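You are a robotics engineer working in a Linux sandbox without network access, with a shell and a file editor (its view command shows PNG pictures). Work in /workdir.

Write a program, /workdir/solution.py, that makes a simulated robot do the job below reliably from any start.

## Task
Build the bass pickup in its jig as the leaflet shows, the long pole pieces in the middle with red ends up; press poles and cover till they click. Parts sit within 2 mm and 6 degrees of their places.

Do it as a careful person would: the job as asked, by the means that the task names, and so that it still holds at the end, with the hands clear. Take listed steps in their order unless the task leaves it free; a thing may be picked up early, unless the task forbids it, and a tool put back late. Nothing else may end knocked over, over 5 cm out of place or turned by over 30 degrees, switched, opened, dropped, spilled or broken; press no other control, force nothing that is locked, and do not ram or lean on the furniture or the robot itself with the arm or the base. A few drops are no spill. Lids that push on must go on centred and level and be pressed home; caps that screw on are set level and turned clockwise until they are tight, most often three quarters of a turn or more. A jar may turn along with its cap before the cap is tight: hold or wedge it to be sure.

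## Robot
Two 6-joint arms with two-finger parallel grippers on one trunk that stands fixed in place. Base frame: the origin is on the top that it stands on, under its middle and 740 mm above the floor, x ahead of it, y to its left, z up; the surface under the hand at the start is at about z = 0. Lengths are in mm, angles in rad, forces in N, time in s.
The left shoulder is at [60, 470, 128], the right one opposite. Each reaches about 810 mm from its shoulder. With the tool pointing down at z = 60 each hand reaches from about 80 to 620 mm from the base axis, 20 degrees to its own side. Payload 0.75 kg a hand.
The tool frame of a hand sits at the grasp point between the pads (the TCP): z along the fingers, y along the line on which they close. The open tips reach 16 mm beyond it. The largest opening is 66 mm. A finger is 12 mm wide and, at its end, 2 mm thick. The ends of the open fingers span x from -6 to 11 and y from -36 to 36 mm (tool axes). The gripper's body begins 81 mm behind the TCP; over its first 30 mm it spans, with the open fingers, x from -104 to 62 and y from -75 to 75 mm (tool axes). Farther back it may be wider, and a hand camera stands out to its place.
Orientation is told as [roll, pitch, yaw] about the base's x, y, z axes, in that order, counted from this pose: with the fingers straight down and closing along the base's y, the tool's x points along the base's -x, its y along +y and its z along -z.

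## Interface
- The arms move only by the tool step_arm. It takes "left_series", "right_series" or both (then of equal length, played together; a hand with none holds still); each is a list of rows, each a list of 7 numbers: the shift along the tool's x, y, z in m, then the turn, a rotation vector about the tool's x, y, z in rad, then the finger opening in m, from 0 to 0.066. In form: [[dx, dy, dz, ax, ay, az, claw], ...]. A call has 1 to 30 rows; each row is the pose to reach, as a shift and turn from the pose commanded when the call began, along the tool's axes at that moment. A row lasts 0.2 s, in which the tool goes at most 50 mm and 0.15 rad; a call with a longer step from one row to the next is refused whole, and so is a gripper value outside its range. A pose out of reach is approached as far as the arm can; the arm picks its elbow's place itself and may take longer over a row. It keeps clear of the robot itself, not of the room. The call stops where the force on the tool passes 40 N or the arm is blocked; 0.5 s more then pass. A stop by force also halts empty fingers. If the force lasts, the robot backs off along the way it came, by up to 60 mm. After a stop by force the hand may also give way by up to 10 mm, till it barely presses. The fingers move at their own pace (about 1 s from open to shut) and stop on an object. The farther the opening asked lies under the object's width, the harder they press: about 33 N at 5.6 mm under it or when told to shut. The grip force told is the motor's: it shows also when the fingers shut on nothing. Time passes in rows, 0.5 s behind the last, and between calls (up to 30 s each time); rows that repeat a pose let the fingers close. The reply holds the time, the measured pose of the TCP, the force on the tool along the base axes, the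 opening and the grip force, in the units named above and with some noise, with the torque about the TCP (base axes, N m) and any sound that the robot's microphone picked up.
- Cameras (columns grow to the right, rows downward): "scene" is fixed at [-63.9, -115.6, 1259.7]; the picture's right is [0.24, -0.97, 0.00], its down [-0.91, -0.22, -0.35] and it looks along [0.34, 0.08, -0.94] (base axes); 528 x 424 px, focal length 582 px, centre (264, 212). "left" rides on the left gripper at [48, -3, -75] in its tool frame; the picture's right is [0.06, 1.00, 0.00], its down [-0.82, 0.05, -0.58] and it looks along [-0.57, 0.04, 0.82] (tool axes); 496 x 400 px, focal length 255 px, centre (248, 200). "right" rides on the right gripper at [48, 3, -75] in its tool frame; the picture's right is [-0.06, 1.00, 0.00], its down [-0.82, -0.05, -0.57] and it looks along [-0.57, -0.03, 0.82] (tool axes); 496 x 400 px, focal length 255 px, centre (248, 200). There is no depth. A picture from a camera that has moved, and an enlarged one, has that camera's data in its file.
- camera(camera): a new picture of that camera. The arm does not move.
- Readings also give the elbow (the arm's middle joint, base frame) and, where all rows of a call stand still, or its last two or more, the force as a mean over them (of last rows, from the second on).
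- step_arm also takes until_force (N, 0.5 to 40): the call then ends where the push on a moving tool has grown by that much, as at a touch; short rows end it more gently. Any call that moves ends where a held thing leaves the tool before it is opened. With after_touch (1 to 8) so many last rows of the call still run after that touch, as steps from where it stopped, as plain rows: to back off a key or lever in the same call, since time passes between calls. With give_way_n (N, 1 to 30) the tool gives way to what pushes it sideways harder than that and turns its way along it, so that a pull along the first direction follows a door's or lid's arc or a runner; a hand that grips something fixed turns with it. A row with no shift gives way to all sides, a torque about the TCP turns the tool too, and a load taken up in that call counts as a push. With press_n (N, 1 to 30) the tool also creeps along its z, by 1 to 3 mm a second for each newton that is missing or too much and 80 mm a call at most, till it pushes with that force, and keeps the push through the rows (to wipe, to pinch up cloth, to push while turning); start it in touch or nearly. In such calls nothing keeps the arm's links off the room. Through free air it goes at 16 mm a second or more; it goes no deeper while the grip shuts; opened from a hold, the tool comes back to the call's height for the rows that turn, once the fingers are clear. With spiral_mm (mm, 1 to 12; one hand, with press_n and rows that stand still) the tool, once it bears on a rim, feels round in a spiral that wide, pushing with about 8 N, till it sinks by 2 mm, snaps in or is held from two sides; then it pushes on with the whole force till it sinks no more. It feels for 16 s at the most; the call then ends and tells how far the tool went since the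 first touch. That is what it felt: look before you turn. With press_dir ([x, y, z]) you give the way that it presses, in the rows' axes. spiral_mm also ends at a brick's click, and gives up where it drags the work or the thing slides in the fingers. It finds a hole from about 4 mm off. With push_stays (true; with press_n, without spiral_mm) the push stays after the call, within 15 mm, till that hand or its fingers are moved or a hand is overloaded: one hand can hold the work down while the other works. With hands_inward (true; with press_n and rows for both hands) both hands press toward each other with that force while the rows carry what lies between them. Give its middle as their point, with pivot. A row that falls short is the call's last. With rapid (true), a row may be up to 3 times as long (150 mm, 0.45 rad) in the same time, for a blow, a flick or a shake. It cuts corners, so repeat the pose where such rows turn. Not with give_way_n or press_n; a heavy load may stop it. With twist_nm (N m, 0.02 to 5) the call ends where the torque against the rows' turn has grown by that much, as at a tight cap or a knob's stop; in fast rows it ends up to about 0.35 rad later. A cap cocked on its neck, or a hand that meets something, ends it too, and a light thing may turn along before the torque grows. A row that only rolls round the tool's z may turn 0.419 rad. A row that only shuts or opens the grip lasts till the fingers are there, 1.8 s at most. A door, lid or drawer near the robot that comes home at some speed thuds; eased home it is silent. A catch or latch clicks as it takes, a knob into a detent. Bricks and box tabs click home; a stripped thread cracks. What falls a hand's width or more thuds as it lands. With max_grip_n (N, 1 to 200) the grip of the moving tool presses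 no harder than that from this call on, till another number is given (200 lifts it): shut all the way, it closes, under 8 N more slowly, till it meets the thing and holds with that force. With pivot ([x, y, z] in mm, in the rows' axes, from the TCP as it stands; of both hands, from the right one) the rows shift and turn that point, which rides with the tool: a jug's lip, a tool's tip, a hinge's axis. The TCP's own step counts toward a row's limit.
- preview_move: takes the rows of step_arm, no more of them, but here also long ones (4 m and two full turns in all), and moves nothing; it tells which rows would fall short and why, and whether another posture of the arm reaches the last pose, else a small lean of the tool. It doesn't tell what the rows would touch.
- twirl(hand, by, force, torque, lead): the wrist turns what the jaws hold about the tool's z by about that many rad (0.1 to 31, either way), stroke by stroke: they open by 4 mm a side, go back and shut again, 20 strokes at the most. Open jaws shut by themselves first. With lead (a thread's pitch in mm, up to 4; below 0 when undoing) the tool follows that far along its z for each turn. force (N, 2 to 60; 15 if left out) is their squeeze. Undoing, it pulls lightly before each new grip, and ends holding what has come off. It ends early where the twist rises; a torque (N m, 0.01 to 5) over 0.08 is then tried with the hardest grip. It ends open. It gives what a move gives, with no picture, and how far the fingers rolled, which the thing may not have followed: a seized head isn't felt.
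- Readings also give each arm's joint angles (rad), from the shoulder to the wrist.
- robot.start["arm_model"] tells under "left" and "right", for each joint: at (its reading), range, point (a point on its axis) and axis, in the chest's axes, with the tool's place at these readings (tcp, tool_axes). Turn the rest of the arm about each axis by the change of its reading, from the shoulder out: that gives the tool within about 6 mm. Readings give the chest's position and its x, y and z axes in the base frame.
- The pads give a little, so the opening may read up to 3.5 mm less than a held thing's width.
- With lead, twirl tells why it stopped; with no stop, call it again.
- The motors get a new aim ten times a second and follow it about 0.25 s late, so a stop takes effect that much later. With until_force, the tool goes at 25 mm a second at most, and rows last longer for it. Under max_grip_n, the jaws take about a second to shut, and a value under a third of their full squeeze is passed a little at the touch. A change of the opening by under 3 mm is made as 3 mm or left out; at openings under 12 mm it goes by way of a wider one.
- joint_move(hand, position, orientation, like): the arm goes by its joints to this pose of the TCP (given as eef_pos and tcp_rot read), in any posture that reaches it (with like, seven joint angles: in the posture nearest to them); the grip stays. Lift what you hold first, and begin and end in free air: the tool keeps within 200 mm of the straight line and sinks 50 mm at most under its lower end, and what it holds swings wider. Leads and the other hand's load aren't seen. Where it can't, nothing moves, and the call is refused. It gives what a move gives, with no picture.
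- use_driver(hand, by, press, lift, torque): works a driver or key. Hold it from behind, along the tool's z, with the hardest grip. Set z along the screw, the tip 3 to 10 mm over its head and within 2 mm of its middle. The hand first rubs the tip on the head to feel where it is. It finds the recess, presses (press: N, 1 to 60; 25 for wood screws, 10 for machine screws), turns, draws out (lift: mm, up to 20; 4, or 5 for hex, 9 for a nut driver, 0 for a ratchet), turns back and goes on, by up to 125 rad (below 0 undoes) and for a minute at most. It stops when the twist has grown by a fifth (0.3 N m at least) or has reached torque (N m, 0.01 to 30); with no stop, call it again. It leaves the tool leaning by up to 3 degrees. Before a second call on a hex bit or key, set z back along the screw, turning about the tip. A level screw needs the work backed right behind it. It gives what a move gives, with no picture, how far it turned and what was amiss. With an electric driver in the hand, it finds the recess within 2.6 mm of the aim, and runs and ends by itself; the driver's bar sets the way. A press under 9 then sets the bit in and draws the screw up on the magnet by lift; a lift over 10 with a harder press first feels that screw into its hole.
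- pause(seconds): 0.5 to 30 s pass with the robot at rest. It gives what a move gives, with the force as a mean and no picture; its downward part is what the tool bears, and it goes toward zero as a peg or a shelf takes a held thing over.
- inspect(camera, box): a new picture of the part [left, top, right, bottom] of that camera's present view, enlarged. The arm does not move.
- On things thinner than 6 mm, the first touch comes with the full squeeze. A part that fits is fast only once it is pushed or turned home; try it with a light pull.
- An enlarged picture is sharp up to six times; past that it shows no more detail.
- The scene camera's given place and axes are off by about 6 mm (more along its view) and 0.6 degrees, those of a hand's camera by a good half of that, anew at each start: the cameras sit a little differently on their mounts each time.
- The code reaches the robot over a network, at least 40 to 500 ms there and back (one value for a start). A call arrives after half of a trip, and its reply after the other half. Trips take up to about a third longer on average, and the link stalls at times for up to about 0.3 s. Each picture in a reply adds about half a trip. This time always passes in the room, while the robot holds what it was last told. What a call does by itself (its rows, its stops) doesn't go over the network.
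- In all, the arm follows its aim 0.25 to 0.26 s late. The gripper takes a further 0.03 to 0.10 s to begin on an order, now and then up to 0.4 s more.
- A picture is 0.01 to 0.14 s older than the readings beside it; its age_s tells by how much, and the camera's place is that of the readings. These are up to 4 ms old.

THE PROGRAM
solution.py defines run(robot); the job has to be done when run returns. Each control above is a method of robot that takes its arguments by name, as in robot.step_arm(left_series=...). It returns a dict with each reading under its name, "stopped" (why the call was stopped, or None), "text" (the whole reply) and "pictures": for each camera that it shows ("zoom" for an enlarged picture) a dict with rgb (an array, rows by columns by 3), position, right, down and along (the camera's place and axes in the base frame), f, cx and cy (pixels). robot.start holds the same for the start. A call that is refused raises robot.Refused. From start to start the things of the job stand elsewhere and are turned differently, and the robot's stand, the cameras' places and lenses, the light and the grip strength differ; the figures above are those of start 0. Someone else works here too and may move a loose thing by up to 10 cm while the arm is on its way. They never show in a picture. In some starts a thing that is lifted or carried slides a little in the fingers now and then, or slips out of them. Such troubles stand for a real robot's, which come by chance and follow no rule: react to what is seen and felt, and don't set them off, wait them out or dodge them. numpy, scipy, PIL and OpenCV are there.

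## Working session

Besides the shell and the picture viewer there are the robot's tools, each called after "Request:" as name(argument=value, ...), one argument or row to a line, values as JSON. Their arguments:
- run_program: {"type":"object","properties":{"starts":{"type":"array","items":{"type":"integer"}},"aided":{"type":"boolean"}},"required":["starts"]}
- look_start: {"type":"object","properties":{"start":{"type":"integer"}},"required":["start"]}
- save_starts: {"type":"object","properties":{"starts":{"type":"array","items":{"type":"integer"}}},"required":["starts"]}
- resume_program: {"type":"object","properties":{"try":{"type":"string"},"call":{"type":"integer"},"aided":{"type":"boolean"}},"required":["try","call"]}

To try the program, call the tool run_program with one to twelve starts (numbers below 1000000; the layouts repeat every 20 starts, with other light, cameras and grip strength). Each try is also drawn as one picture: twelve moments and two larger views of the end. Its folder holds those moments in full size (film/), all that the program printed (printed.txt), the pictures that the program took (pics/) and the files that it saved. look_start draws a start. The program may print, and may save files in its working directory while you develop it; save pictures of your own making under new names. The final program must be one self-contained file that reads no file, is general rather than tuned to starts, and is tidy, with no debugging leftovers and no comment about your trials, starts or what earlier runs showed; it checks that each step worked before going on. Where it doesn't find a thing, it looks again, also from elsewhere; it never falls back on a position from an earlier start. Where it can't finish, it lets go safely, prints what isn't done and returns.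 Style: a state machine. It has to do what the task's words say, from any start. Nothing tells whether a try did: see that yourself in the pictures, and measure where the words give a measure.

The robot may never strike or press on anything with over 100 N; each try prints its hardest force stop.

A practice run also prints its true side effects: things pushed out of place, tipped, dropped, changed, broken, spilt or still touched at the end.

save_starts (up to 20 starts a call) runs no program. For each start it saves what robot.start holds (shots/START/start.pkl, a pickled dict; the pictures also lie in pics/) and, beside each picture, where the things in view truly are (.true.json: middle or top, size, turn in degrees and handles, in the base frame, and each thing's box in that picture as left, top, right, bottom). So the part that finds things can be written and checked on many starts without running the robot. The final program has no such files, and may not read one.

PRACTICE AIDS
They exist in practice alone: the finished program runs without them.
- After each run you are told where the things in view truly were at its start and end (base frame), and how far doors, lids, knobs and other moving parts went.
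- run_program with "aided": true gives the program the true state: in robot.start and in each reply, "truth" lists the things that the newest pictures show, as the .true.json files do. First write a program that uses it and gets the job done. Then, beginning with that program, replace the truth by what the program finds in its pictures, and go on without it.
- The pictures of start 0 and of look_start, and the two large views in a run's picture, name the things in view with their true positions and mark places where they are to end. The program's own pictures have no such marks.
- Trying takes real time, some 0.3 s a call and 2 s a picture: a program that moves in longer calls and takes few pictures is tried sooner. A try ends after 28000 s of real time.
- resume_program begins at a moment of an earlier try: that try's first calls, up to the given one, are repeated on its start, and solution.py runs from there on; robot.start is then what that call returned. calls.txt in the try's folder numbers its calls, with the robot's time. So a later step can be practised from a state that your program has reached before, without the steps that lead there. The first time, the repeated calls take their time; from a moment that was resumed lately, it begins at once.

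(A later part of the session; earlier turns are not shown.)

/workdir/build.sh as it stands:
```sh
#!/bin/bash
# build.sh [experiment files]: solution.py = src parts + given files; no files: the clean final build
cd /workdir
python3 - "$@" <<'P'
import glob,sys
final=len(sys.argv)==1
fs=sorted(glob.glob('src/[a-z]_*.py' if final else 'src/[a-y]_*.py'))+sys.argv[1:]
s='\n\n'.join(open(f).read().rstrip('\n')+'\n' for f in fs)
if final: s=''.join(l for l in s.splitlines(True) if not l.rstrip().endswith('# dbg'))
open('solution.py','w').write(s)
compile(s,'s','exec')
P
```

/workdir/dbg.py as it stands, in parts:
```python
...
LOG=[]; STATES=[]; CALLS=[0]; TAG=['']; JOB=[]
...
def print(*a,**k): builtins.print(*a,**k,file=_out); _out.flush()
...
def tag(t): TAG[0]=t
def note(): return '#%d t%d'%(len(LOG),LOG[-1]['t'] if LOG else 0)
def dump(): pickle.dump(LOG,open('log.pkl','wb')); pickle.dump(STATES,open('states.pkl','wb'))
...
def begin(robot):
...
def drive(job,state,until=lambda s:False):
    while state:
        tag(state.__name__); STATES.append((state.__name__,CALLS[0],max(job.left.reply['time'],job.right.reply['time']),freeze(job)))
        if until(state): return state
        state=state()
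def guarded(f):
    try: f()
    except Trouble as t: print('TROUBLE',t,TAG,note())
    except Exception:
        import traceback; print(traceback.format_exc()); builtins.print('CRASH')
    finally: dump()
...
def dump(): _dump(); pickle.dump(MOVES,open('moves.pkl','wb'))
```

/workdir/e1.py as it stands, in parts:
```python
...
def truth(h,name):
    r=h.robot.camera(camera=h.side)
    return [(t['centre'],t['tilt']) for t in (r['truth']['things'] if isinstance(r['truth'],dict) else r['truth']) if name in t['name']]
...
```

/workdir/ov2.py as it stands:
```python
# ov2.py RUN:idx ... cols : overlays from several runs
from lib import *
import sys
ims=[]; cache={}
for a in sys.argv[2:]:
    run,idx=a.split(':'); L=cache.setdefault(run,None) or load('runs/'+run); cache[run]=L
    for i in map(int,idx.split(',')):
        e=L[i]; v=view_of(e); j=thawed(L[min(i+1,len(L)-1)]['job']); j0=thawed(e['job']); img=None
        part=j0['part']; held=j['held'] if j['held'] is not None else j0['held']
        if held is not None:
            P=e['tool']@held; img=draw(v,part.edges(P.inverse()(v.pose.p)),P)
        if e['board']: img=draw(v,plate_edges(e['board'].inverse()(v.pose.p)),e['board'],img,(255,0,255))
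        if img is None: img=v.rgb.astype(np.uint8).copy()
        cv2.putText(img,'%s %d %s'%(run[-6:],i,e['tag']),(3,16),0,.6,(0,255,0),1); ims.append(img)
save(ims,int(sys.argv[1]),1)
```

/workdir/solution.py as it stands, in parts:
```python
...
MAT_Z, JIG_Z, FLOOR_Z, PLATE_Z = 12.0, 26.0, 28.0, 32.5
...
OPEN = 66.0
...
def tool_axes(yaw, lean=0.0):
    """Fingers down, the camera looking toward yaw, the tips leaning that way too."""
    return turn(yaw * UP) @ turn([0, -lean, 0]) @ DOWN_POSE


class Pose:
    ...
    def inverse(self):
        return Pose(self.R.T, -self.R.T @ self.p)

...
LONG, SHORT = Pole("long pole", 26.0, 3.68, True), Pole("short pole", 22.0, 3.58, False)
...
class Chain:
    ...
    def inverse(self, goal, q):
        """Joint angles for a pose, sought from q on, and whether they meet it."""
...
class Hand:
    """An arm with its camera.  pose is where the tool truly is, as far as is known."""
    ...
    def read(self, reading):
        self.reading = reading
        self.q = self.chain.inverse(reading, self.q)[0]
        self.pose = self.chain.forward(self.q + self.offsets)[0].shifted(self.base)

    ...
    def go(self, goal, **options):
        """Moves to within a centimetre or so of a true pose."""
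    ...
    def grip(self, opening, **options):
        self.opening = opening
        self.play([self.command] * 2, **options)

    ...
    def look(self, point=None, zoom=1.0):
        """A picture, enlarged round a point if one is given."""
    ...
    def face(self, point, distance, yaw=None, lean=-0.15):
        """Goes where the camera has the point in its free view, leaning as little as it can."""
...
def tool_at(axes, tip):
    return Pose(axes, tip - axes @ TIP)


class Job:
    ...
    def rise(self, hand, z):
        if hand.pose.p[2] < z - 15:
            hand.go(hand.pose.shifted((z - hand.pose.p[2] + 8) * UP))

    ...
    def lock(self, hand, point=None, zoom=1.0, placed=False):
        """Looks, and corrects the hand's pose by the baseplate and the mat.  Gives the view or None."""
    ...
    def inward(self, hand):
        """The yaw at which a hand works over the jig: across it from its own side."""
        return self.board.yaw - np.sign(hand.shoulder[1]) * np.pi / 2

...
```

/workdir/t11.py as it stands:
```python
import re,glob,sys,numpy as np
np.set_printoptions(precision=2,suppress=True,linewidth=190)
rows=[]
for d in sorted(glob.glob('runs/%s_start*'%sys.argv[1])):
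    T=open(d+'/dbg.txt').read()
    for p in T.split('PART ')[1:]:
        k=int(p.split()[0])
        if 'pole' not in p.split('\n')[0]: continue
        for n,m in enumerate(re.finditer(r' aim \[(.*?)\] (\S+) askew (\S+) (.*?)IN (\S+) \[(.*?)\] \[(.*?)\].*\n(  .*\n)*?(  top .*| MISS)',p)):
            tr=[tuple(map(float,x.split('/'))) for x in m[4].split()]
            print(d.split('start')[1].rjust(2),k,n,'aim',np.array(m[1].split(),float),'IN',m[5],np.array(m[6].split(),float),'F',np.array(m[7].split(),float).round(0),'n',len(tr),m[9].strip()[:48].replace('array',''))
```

View /workdir/tmp/m.png

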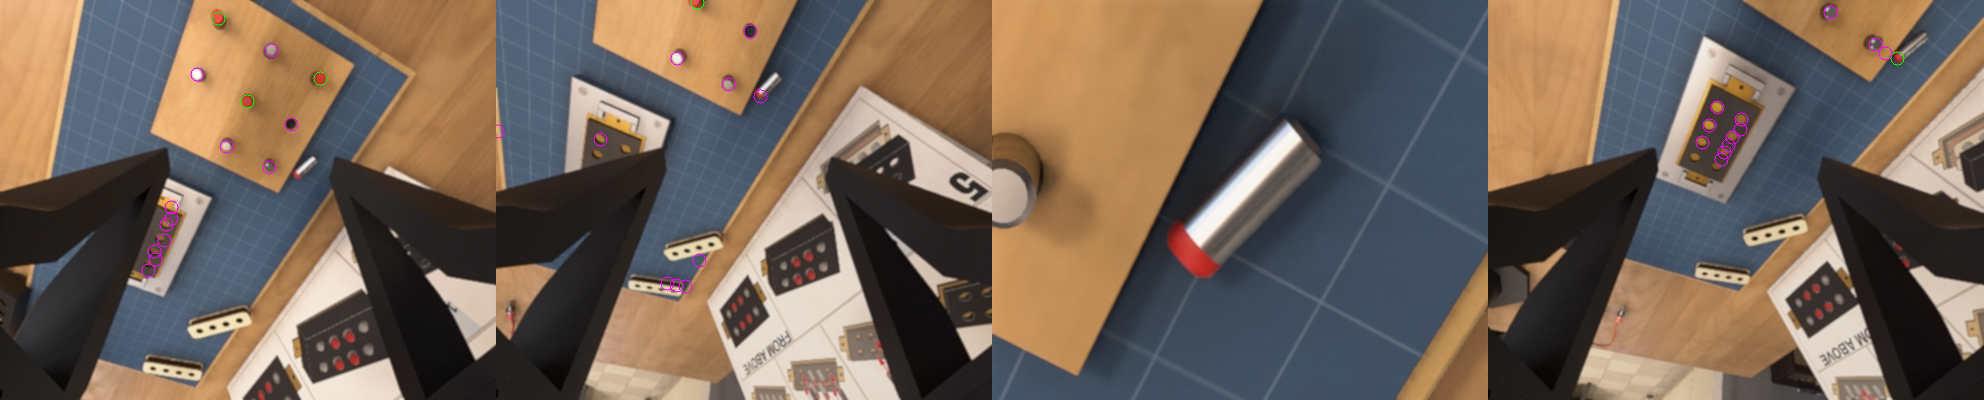

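```bash
cd /workdir && cat > e6.py <<'E'
def run(robot):
    job,state=begin(robot); truth=[]
    _ask=Hand.ask
    def ask(self,control,**k):
        r=_ask(self,control,**k)
        if 'truth' in r and ('camera' in k): truth.append((len(LOG),r['truth']))
        return r
    Hand.ask=ask
    def main():
        s=drive(job,state,lambda s:len(job.built)==1 and s.__name__=='find')
        rng=np.random.default_rng(int(abs(robot.start['left_eef_pos'][0])*10))
        for part,at in ((SHORT,(12,10,62)),(LONG,(-12,-25,75)),(SHORT,(-12,30,90)),(LONG,(0,85,90)),(SHORT,(-50,120,70)),(SHORT,(30,150,90))):
            job.part=part; job.first_spot=(30,180); job.tries={}
            s=drive(job,job.find,lambda s:s.__name__ in('carry','set_down'))
            h=job.hand; axes=tool_axes(job.inward(h),h.lean)
            h.go(tool_at(axes,job.board(np.add(at,[0,0,40])))); h.go(tool_at(axes,job.board(np.add(at,[*rng.uniform(-6,6,2),0]))),rest=2)
            job.held=None; h.grip(30.0); job.rise(130)
        h=job.hand; h.opening=OPEN
        for spot in [(0,0),(30,180),(-100,60),(110,60),(0,-90)]:
            h.face(job.board([*spot,MAT_Z]),240,job.inward(h)+0.4); tag('wide')
            job.lock(job.look()); tag('mid'); h.look(job.board([*spot,MAT_Z]),2); tag('zoom')
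            for t in truth[-2][1]:
                c=np.array(t['centre'])
                if 'pole' in t['name'] and np.hypot(*(job.board.inverse()(c)[:2]-spot))<90: h.look(c,6)
        print('DONE',note())
    guarded(main); pickle.dump(truth,open('truth.pkl','wb'))
    guarded(job.wind_up)
E
./build.sh dbg.py e6.py && python3 -c "
import ast;ast.parse(open('/workdir/solution.py').read())"
```

```text
(no output)
```

Request:
run_program(
  starts=[0,3,5,8,11,17],
  aided=true,
)

```text
start 0: the program ran to its end; ended at 376 s after 381 calls; force stops 0; side effects: none; picture: runs/030_start0/film.png
truly, at the start (base frame, mm): pickup coil middle [393.0, -140.0, 18.0], turned -3.0 degrees; pickup coil middle [486.0, -223.0, 18.0], turned -98.0 degrees; short pole piece middle [380.0, 165.0, 23.0], turned -90.0 degrees; long pole piece middle [425.0, 165.0, 25.0], turned -90.0 degrees; long pole piece middle [335.0, 165.0, 25.0], turned -90.0 degrees; short pole piece middle [380.0, 81.0, 23.0], turned -90.0 degrees; short pole piece middle [425.0, 81.0, 23.0], turned -90.0 degrees; long pole piece middle [380.0, 123.0, 25.0], turned -90.0 degrees; long pole piece middle [425.0, 123.0, 25.0], turned -90.0 degrees; short pole piece middle [335.0, 123.0, 23.0], turned -90.0 degrees; pickup cover middle [211.0, -132.0, 18.0], turned -89.0 degrees; pickup baseplate middle [345.0, -50.0, 29.0], turned -90.0 degrees; pickup project board middle [365.0, -50.0, 16.0], turned -90.0 degrees; pickup leaflet middle [636.0, -56.0, 133.0], turned -88.0 degrees; tour t-shirt middle [364.0, 436.0, 35.0], its own corners (two of the hem, then the upper outer ends) [[388.0, 376.0, 1.0], [341.0, 427.0, 1.0], [375.0, 542.0, 1.0], [403.0, 460.0, 1.0]], the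 middle of its top edge [386.0, 452.0, 77.0], 17% lying open
truly, at the end (base frame, mm): pickup coil middle [393.0, -140.0, 18.0], turned -3.0 degrees; pickup coil middle [486.0, -223.0, 18.0], turned -98.0 degrees; short pole piece middle [358.0, -45.0, 39.0], turned -94.0 degrees; long pole piece middle [333.0, -72.0, 45.0], turned -93.0 degrees; short pole piece middle [273.0, 92.0, 17.0], turned -17.0 degrees; short pole piece middle [355.0, 109.0, 25.0], turned -119.0 degrees; long pole piece middle [357.0, -60.0, 41.0], turned -90.0 degrees; pickup cover middle [210.0, -132.0, 18.0], turned -89.0 degrees; tour t-shirt middle [364.0, 436.0, 35.0], its own corners (two of the hem, then the upper outer ends) [[388.0, 376.0, 1.0], [341.0, 427.0, 1.0], [375.0, 542.0, 1.0], [403.0, 460.0, 1.0]], the middle of its top edge [386.0, 452.0, 77.0], 17% lying open; orange patch plug middle [292.0, -489.0, 7.0], turned 172.0 degrees; red patch plug middle [253.0, -489.0, 7.0], turned 8.0 degrees; orange patch plug middle [328.0, -489.0, 7.0], turned 11.0 degrees; red patch plug middle [217.0, -489.0, 7.0], turned 155.0 degrees; pickup baseplate middle [345.0, -51.0, 29.0], turned -90.0 degrees; orange patch lead middle [310.0, -600.0, 3.0]; red patch lead middle [235.0, -600.0, 3.0]

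start 3: the program ran to its end; ended at 443 s after 389 calls; force stops 0; side effects: none; picture: runs/030_start3/film.png
truly, at the start (base frame, mm): pickup coil middle [424.0, -179.0, 18.0], turned -121.0 degrees; pickup coil middle [429.0, -33.0, 18.0], turned 65.0 degrees; short pole piece middle [380.0, 165.0, 23.0], turned -90.0 degrees; long pole piece middle [425.0, 165.0, 25.0], turned -90.0 degrees; long pole piece middle [335.0, 165.0, 25.0], turned -90.0 degrees; short pole piece middle [380.0, 81.0, 23.0], turned -90.0 degrees; short pole piece middle [425.0, 81.0, 23.0], turned -90.0 degrees; long pole piece middle [380.0, 123.0, 25.0], turned -90.0 degrees; long pole piece middle [425.0, 123.0, 25.0], turned -90.0 degrees; short pole piece middle [335.0, 123.0, 23.0], turned -90.0 degrees; pickup cover middle [214.0, -196.0, 20.0], turned -143.0 degrees; pickup baseplate middle [345.0, -50.0, 29.0], turned -90.0 degrees; pickup project board middle [365.0, -50.0, 16.0], turned -90.0 degrees; tour t-shirt middle [364.0, 436.0, 35.0], its own corners (two of the hem, then the upper outer ends) [[388.0, 376.0, 1.0], [341.0, 427.0, 1.0], [375.0, 542.0, 1.0], [403.0, 460.0, 1.0]], the middle of its top edge [386.0, 452.0, 77.0], 17% lying open; pickup leaflet middle [625.0, -38.0, 133.0], turned -88.0 degrees; orange patch plug middle [328.0, -489.0, 7.0], turned 11.0 degrees
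truly, at the end (base frame, mm): pickup coil middle [424.0, -179.0, 18.0], turned -120.0 degrees; pickup coil middle [429.0, -33.0, 18.0], turned 65.0 degrees; short pole piece middle [341.0, -49.0, 37.0], turned -48.0 degrees; long pole piece middle [425.0, 165.0, 25.0], turned -90.0 degrees; long pole piece middle [334.0, -73.0, 45.0], turned -64.0 degrees; short pole piece middle [295.0, 71.0, 23.0], turned -91.0 degrees; short pole piece middle [386.0, 113.0, 25.0], turned -53.0 degrees; long pole piece middle [357.0, -59.0, 41.0], turned -88.0 degrees; long pole piece middle [337.0, 38.0, 25.0], turned -93.0 degrees; short pole piece middle [339.0, -20.0, 37.0], turned -82.0 degrees; pickup cover middle [214.0, -196.0, 20.0], turned -143.0 degrees; tour t-shirt middle [364.0, 436.0, 35.0], its own corners (two of the hem, then the upper outer ends) [[388.0, 376.0, 1.0], [341.0, 427.0, 1.0], [375.0, 542.0, 1.0], [403.0, 460.0, 1.0]], the middle of its top edge [386.0, 452.0, 77.0], 17% lying open; orange patch plug middle [292.0, -489.0, 7.0], turned 172.0 degrees; red patch plug middle [253.0, -489.0, 7.0], turned 8.0 degrees; orange patch plug middle [328.0, -489.0, 7.0], turned 11.0 degrees; pickup baseplate middle [344.0, -49.0, 29.0], turned -90.0 degrees

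start 5: the program ran to its end; ended at 474 s after 384 calls; force stops 0; side effects: none; picture: runs/030_start5/film.png
truly, at the start (base frame, mm): pickup coil middle [452.0, 27.0, 18.0], turned 11.0 degrees; pickup coil middle [468.0, -190.0, 18.0], turned 105.0 degrees; short pole piece middle [380.0, 215.0, 23.0], turned -90.0 degrees; long pole piece middle [425.0, 215.0, 25.0], turned -90.0 degrees; long pole piece middle [335.0, 215.0, 25.0], turned -90.0 degrees; short pole piece middle [380.0, 131.0, 23.0], turned -90.0 degrees; short pole piece middle [425.0, 131.0, 23.0], turned -90.0 degrees; long pole piece middle [380.0, 173.0, 25.0], turned -90.0 degrees; long pole piece middle [425.0, 173.0, 25.0], turned -90.0 degrees; short pole piece middle [335.0, 173.0, 23.0], turned -90.0 degrees; pickup cover middle [205.0, -116.0, 18.0], turned 111.0 degrees; pickup baseplate middle [345.0, 0.0, 29.0], turned -90.0 degrees; pickup project board middle [365.0, 0.0, 16.0], turned -90.0 degrees; tour t-shirt middle [364.0, 486.0, 35.0], its own corners (two of the hem, then the upper outer ends) [[388.0, 426.0, 1.0], [341.0, 477.0, 1.0], [375.0, 592.0, 1.0], [403.0, 510.0, 1.0]], the middle of its top edge [386.0, 502.0, 77.0], 17% lying open; pickup leaflet middle [636.0, -20.0, 133.0], turned -90.0 degrees; orange patch plug middle [328.0, -439.0, 7.0], turned 11.0 degrees
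truly, at the end (base frame, mm): pickup coil middle [452.0, 27.0, 18.0], turned 11.0 degrees; pickup coil middle [468.0, -190.0, 18.0], turned 105.0 degrees; short pole piece middle [348.0, 14.0, 37.0], turned -88.0 degrees; long pole piece middle [425.0, 215.0, 25.0], turned -90.0 degrees; long pole piece middle [310.0, -25.0, 34.0], turned -102.0 degrees; short pole piece middle [285.0, 109.0, 17.0], turned -47.0 degrees; short pole piece middle [387.0, 157.0, 25.0], turned -69.0 degrees; long pole piece middle [357.0, -10.0, 41.0], turned -90.0 degrees; long pole piece middle [371.0, 96.0, 17.0], turned -66.0 degrees; short pole piece middle [329.0, 34.0, 44.0], turned -83.0 degrees; pickup cover middle [204.0, -116.0, 18.0], turned 111.0 degrees; orange patch plug middle [292.0, -439.0, 7.0], turned 172.0 degrees; red patch plug middle [253.0, -439.0, 7.0], turned 8.0 degrees; orange patch plug middle [328.0, -439.0, 7.0], turned 11.0 degrees; red patch plug middle [217.0, -439.0, 7.0], turned 155.0 degrees; orange patch lead middle [310.0, -550.0, 3.0]

start 8: the program ran to its end; ended at 408 s after 365 calls; force stops 0; side effects: none; picture: runs/030_start8/film.png
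truly, at the start (base frame, mm): pickup coil middle [330.0, -308.0, 18.0], turned -49.0 degrees; pickup coil middle [430.0, -168.0, 18.0], turned 143.0 degrees; short pole piece middle [330.0, 115.0, 23.0], turned -90.0 degrees; long pole piece middle [375.0, 115.0, 25.0], turned -90.0 degrees; long pole piece middle [285.0, 115.0, 25.0], turned -90.0 degrees; short pole piece middle [330.0, 31.0, 23.0], turned -90.0 degrees; short pole piece middle [375.0, 31.0, 23.0], turned -90.0 degrees; long pole piece middle [330.0, 73.0, 25.0], turned -90.0 degrees; long pole piece middle [375.0, 73.0, 25.0], turned -90.0 degrees; short pole piece middle [285.0, 73.0, 23.0], turned -90.0 degrees; pickup baseplate middle [295.0, -100.0, 29.0], turned -90.0 degrees; pickup project board middle [315.0, -100.0, 16.0], turned -90.0 degrees; pickup leaflet middle [591.0, -99.0, 133.0], turned -90.0 degrees; tour t-shirt middle [314.0, 386.0, 35.0], its own corners (two of the hem, then the upper outer ends) [[338.0, 326.0, 1.0], [291.0, 377.0, 1.0], [325.0, 492.0, 1.0], [353.0, 410.0, 1.0]], the middle of its top edge [336.0, 402.0, 77.0], 17% lying open
truly, at the end (base frame, mm): pickup coil middle [330.0, -308.0, 18.0], turned -49.0 degrees; pickup coil middle [430.0, -168.0, 18.0], turned 143.0 degrees; short pole piece middle [308.0, -73.0, 37.0], turned -22.0 degrees; long pole piece middle [375.0, 115.0, 25.0], turned -90.0 degrees; long pole piece middle [278.0, -122.0, 45.0], turned -91.0 degrees; short pole piece middle [242.0, 19.0, 23.0], turned -91.0 degrees; short pole piece middle [321.0, 56.0, 31.0], turned -92.0 degrees; long pole piece middle [308.0, -110.0, 41.0], turned -84.0 degrees; long pole piece middle [286.0, -15.0, 25.0], turned -94.0 degrees; short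 pole piece middle [282.0, -80.0, 37.0], turned -4.0 degrees; pickup cover middle [197.0, -210.0, 22.0], turned 44.0 degrees; tour t-shirt middle [314.0, 386.0, 35.0], its own corners (two of the hem, then the upper outer ends) [[338.0, 326.0, 1.0], [291.0, 377.0, 1.0], [325.0, 492.0, 1.0], [353.0, 410.0, 1.0]], the middle of its top edge [336.0, 402.0, 77.0], 17% lying open; pickup baseplate middle [295.0, -101.0, 29.0], turned -90.0 degrees; orange patch plug middle [278.0, -539.0, 7.0], turned 11.0 degrees; orange patch plug middle [242.0, -539.0, 7.0], turned 172.0 degrees; pickup project board middle [315.0, -100.0, 16.0], turned -90.0 degrees

start 11: the program ran to its end; ended at 316 s after 386 calls; force stops 0; side effects: none; picture: runs/030_start11/film.png
truly, at the start (base frame, mm): pickup coil middle [386.0, -209.0, 18.0], turned -78.0 degrees; pickup coil middle [443.0, -30.0, 18.0], turned 90.0 degrees; short pole piece middle [380.0, 165.0, 23.0], turned -90.0 degrees; long pole piece middle [425.0, 165.0, 25.0], turned -90.0 degrees; long pole piece middle [335.0, 165.0, 25.0], turned -90.0 degrees; short pole piece middle [380.0, 81.0, 23.0], turned -90.0 degrees; short pole piece middle [425.0, 81.0, 23.0], turned -90.0 degrees; long pole piece middle [380.0, 123.0, 25.0], turned -90.0 degrees; long pole piece middle [425.0, 123.0, 25.0], turned -90.0 degrees; short pole piece middle [335.0, 123.0, 23.0], turned -90.0 degrees; pickup cover middle [237.0, -278.0, 22.0], turned -21.0 degrees; pickup baseplate middle [345.0, -50.0, 29.0], turned -90.0 degrees; pickup project board middle [365.0, -50.0, 16.0], turned -90.0 degrees; pickup leaflet middle [629.0, 65.0, 133.0], turned -91.0 degrees; tour t-shirt middle [364.0, 436.0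, 35.0], its own corners (two of the hem, then the upper outer ends) [[388.0, 376.0, 1.0], [341.0, 427.0, 1.0], [375.0, 542.0, 1.0], [403.0, 461.0, 1.0]], the middle of its top edge [386.0, 452.0, 77.0], 17% lying open; orange patch plug middle [328.0, -489.0, 7.0], turned 11.0 degrees
truly, at the end (base frame, mm): pickup coil middle [386.0, -209.0, 18.0], turned -78.0 degrees; pickup coil middle [443.0, -30.0, 18.0], turned 90.0 degrees; short pole piece middle [360.0, -45.0, 39.0], turned -78.0 degrees; long pole piece middle [425.0, 165.0, 25.0], turned -90.0 degrees; long pole piece middle [313.0, -66.0, 35.0], turned -101.0 degrees; short pole piece middle [329.0, 100.0, 25.0], turned -84.0 degrees; long pole piece middle [357.0, -60.0, 41.0], turned -90.0 degrees; pickup cover middle [237.0, -278.0, 22.0], turned -21.0 degrees; tour t-shirt middle [364.0, 436.0, 35.0], its own corners (two of the hem, then the upper outer ends) [[388.0, 376.0, 1.0], [341.0, 427.0, 1.0], [375.0, 542.0, 1.0], [403.0, 461.0, 1.0]], the middle of its top edge [386.0, 452.0, 77.0], 17% lying open; orange patch plug middle [328.0, -489.0, 7.0], turned 11.0 degrees; orange patch plug middle [292.0, -489.0, 7.0], turned 172.0 degrees; red patch plug middle [253.0, -489.0, 7.0], turned 8.0 degrees; red patch plug middle [217.0, -489.0, 7.0], turned 155.0 degrees; pickup baseplate middle [345.0, -50.0, 29.0], turned -90.0 degrees; orange patch lead middle [310.0, -600.0, 3.0]; red patch lead middle [235.0, -600.0, 3.0]

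start 17: the program ran to its end; ended at 369 s after 377 calls; force stops 0; side effects: none; picture: runs/030_start17/film.png
truly, at the start (base frame, mm): pickup coil middle [471.0, -142.0, 18.0], turned -133.0 degrees; pickup coil middle [448.0, -261.0, 18.0], turned 12.0 degrees; short pole piece middle [380.0, 165.0, 23.0], turned -90.0 degrees; long pole piece middle [425.0, 165.0, 25.0], turned -90.0 degrees; long pole piece middle [335.0, 165.0, 25.0], turned -90.0 degrees; short pole piece middle [380.0, 81.0, 23.0], turned -90.0 degrees; short pole piece middle [425.0, 81.0, 23.0], turned -90.0 degrees; long pole piece middle [380.0, 123.0, 25.0], turned -90.0 degrees; long pole piece middle [459.0, 93.0, 17.0], turned -18.0 degrees; short pole piece middle [335.0, 123.0, 23.0], turned -90.0 degrees; pickup cover middle [205.0, -245.0, 17.0], turned 88.0 degrees; pickup baseplate middle [345.0, -50.0, 29.0], turned -90.0 degrees; pickup project board middle [365.0, -50.0, 16.0], turned -90.0 degrees; tour t-shirt middle [364.0, 436.0, 35.0], its own corners (two of the hem, then the upper outer ends) [[388.0, 376.0, 1.0], [341.0, 427.0, 1.0], [375.0, 542.0, 1.0], [403.0, 460.0, 1.0]], the middle of its top edge [386.0, 452.0, 77.0], 17% lying open; pickup leaflet middle [641.0, -78.0, 133.0], turned -89.0 degrees
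truly, at the end (base frame, mm): pickup coil middle [471.0, -142.0, 18.0], turned -133.0 degrees; pickup coil middle [448.0, -261.0, 18.0], turned 12.0 degrees; short pole piece middle [339.0, -40.0, 37.0], turned -91.0 degrees; long pole piece middle [317.0, 38.0, 17.0], turned -91.0 degrees; long pole piece middle [324.0, -85.0, 37.0], turned -39.0 degrees; short pole piece middle [289.0, 79.0, 23.0], turned -90.0 degrees; short pole piece middle [374.0, 105.0, 31.0], turned -91.0 degrees; long pole piece middle [357.0, -60.0, 41.0], turned -90.0 degrees; long pole piece middle [459.0, 93.0, 17.0], turned -18.0 degrees; short pole piece middle [331.0, -11.0, 44.0], turned -61.0 degrees; pickup cover middle [205.0, -245.0, 17.0], turned 88.0 degrees; orange patch plug middle [292.0, -489.0, 7.0], turned 172.0 degrees; red patch plug middle [253.0, -489.0, 7.0], turned 8.0 degrees; orange patch plug middle [328.0, -489.0, 7.0], turned 11.0 degrees; red patch plug middle [217.0, -489.0, 7.0], turned 155.0 degrees; pickup baseplate middle [345.0, -50.0, 29.0], turned -90.0 degrees
```

```bash
cd /workdir && ls && wc -l src/*.py && cat build.sh
```

```text
an1.py
an10.py
an11.py
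an12.py
an13.py
an14.py
an2.py
an3.py
an4.py
an5.py
an6.py
an7.py
an8.py
an9.py
base.py
build.sh
dbg.py
dbgrun.py
dbgslab.py
e1.py
e2.py
e3.py
e4.py
e5.py
e6.py
ed.py
exp.py
kin.py
lib.py
mont.py
mv.py
ov.py
ov2.py
pics
plot.py
resume.pkl
resume.py
runs
shots
show.py
sm.py
solution.py
src
start0
t1.py
t10.py
t11.py
t12.py
t13.py
t14.py
t15.py
t2.py
t3.py
t4.py
t5.py
t6.py
t7.py
t8.py
t9.py
tmp
vis0.py
  124 src/a_math.py
  240 src/b_vision.py
  396 src/c_parts.py
  287 src/d_hand.py
  506 src/e_job.py
   10 src/z_run.py
 1563 total
#!/bin/bash
# build.sh [experiment files]: solution.py = src parts + given files; no files: the clean final build
cd /workdir
python3 - "$@" <<'P'
import glob,sys
final=len(sys.argv)==1
fs=sorted(glob.glob('src/[a-z]_*.py' if final else 'src/[a-y]_*.py'))+sys.argv[1:]
s='\n\n'.join(open(f).read().rstrip('\n')+'\n' for f in fs)
if final: s=''.join(l for l in s.splitlines(True) if not l.rstrip().endswith('# dbg'))
open('solution.py','w').write(s)
compile(s,'s','exec')
P
```

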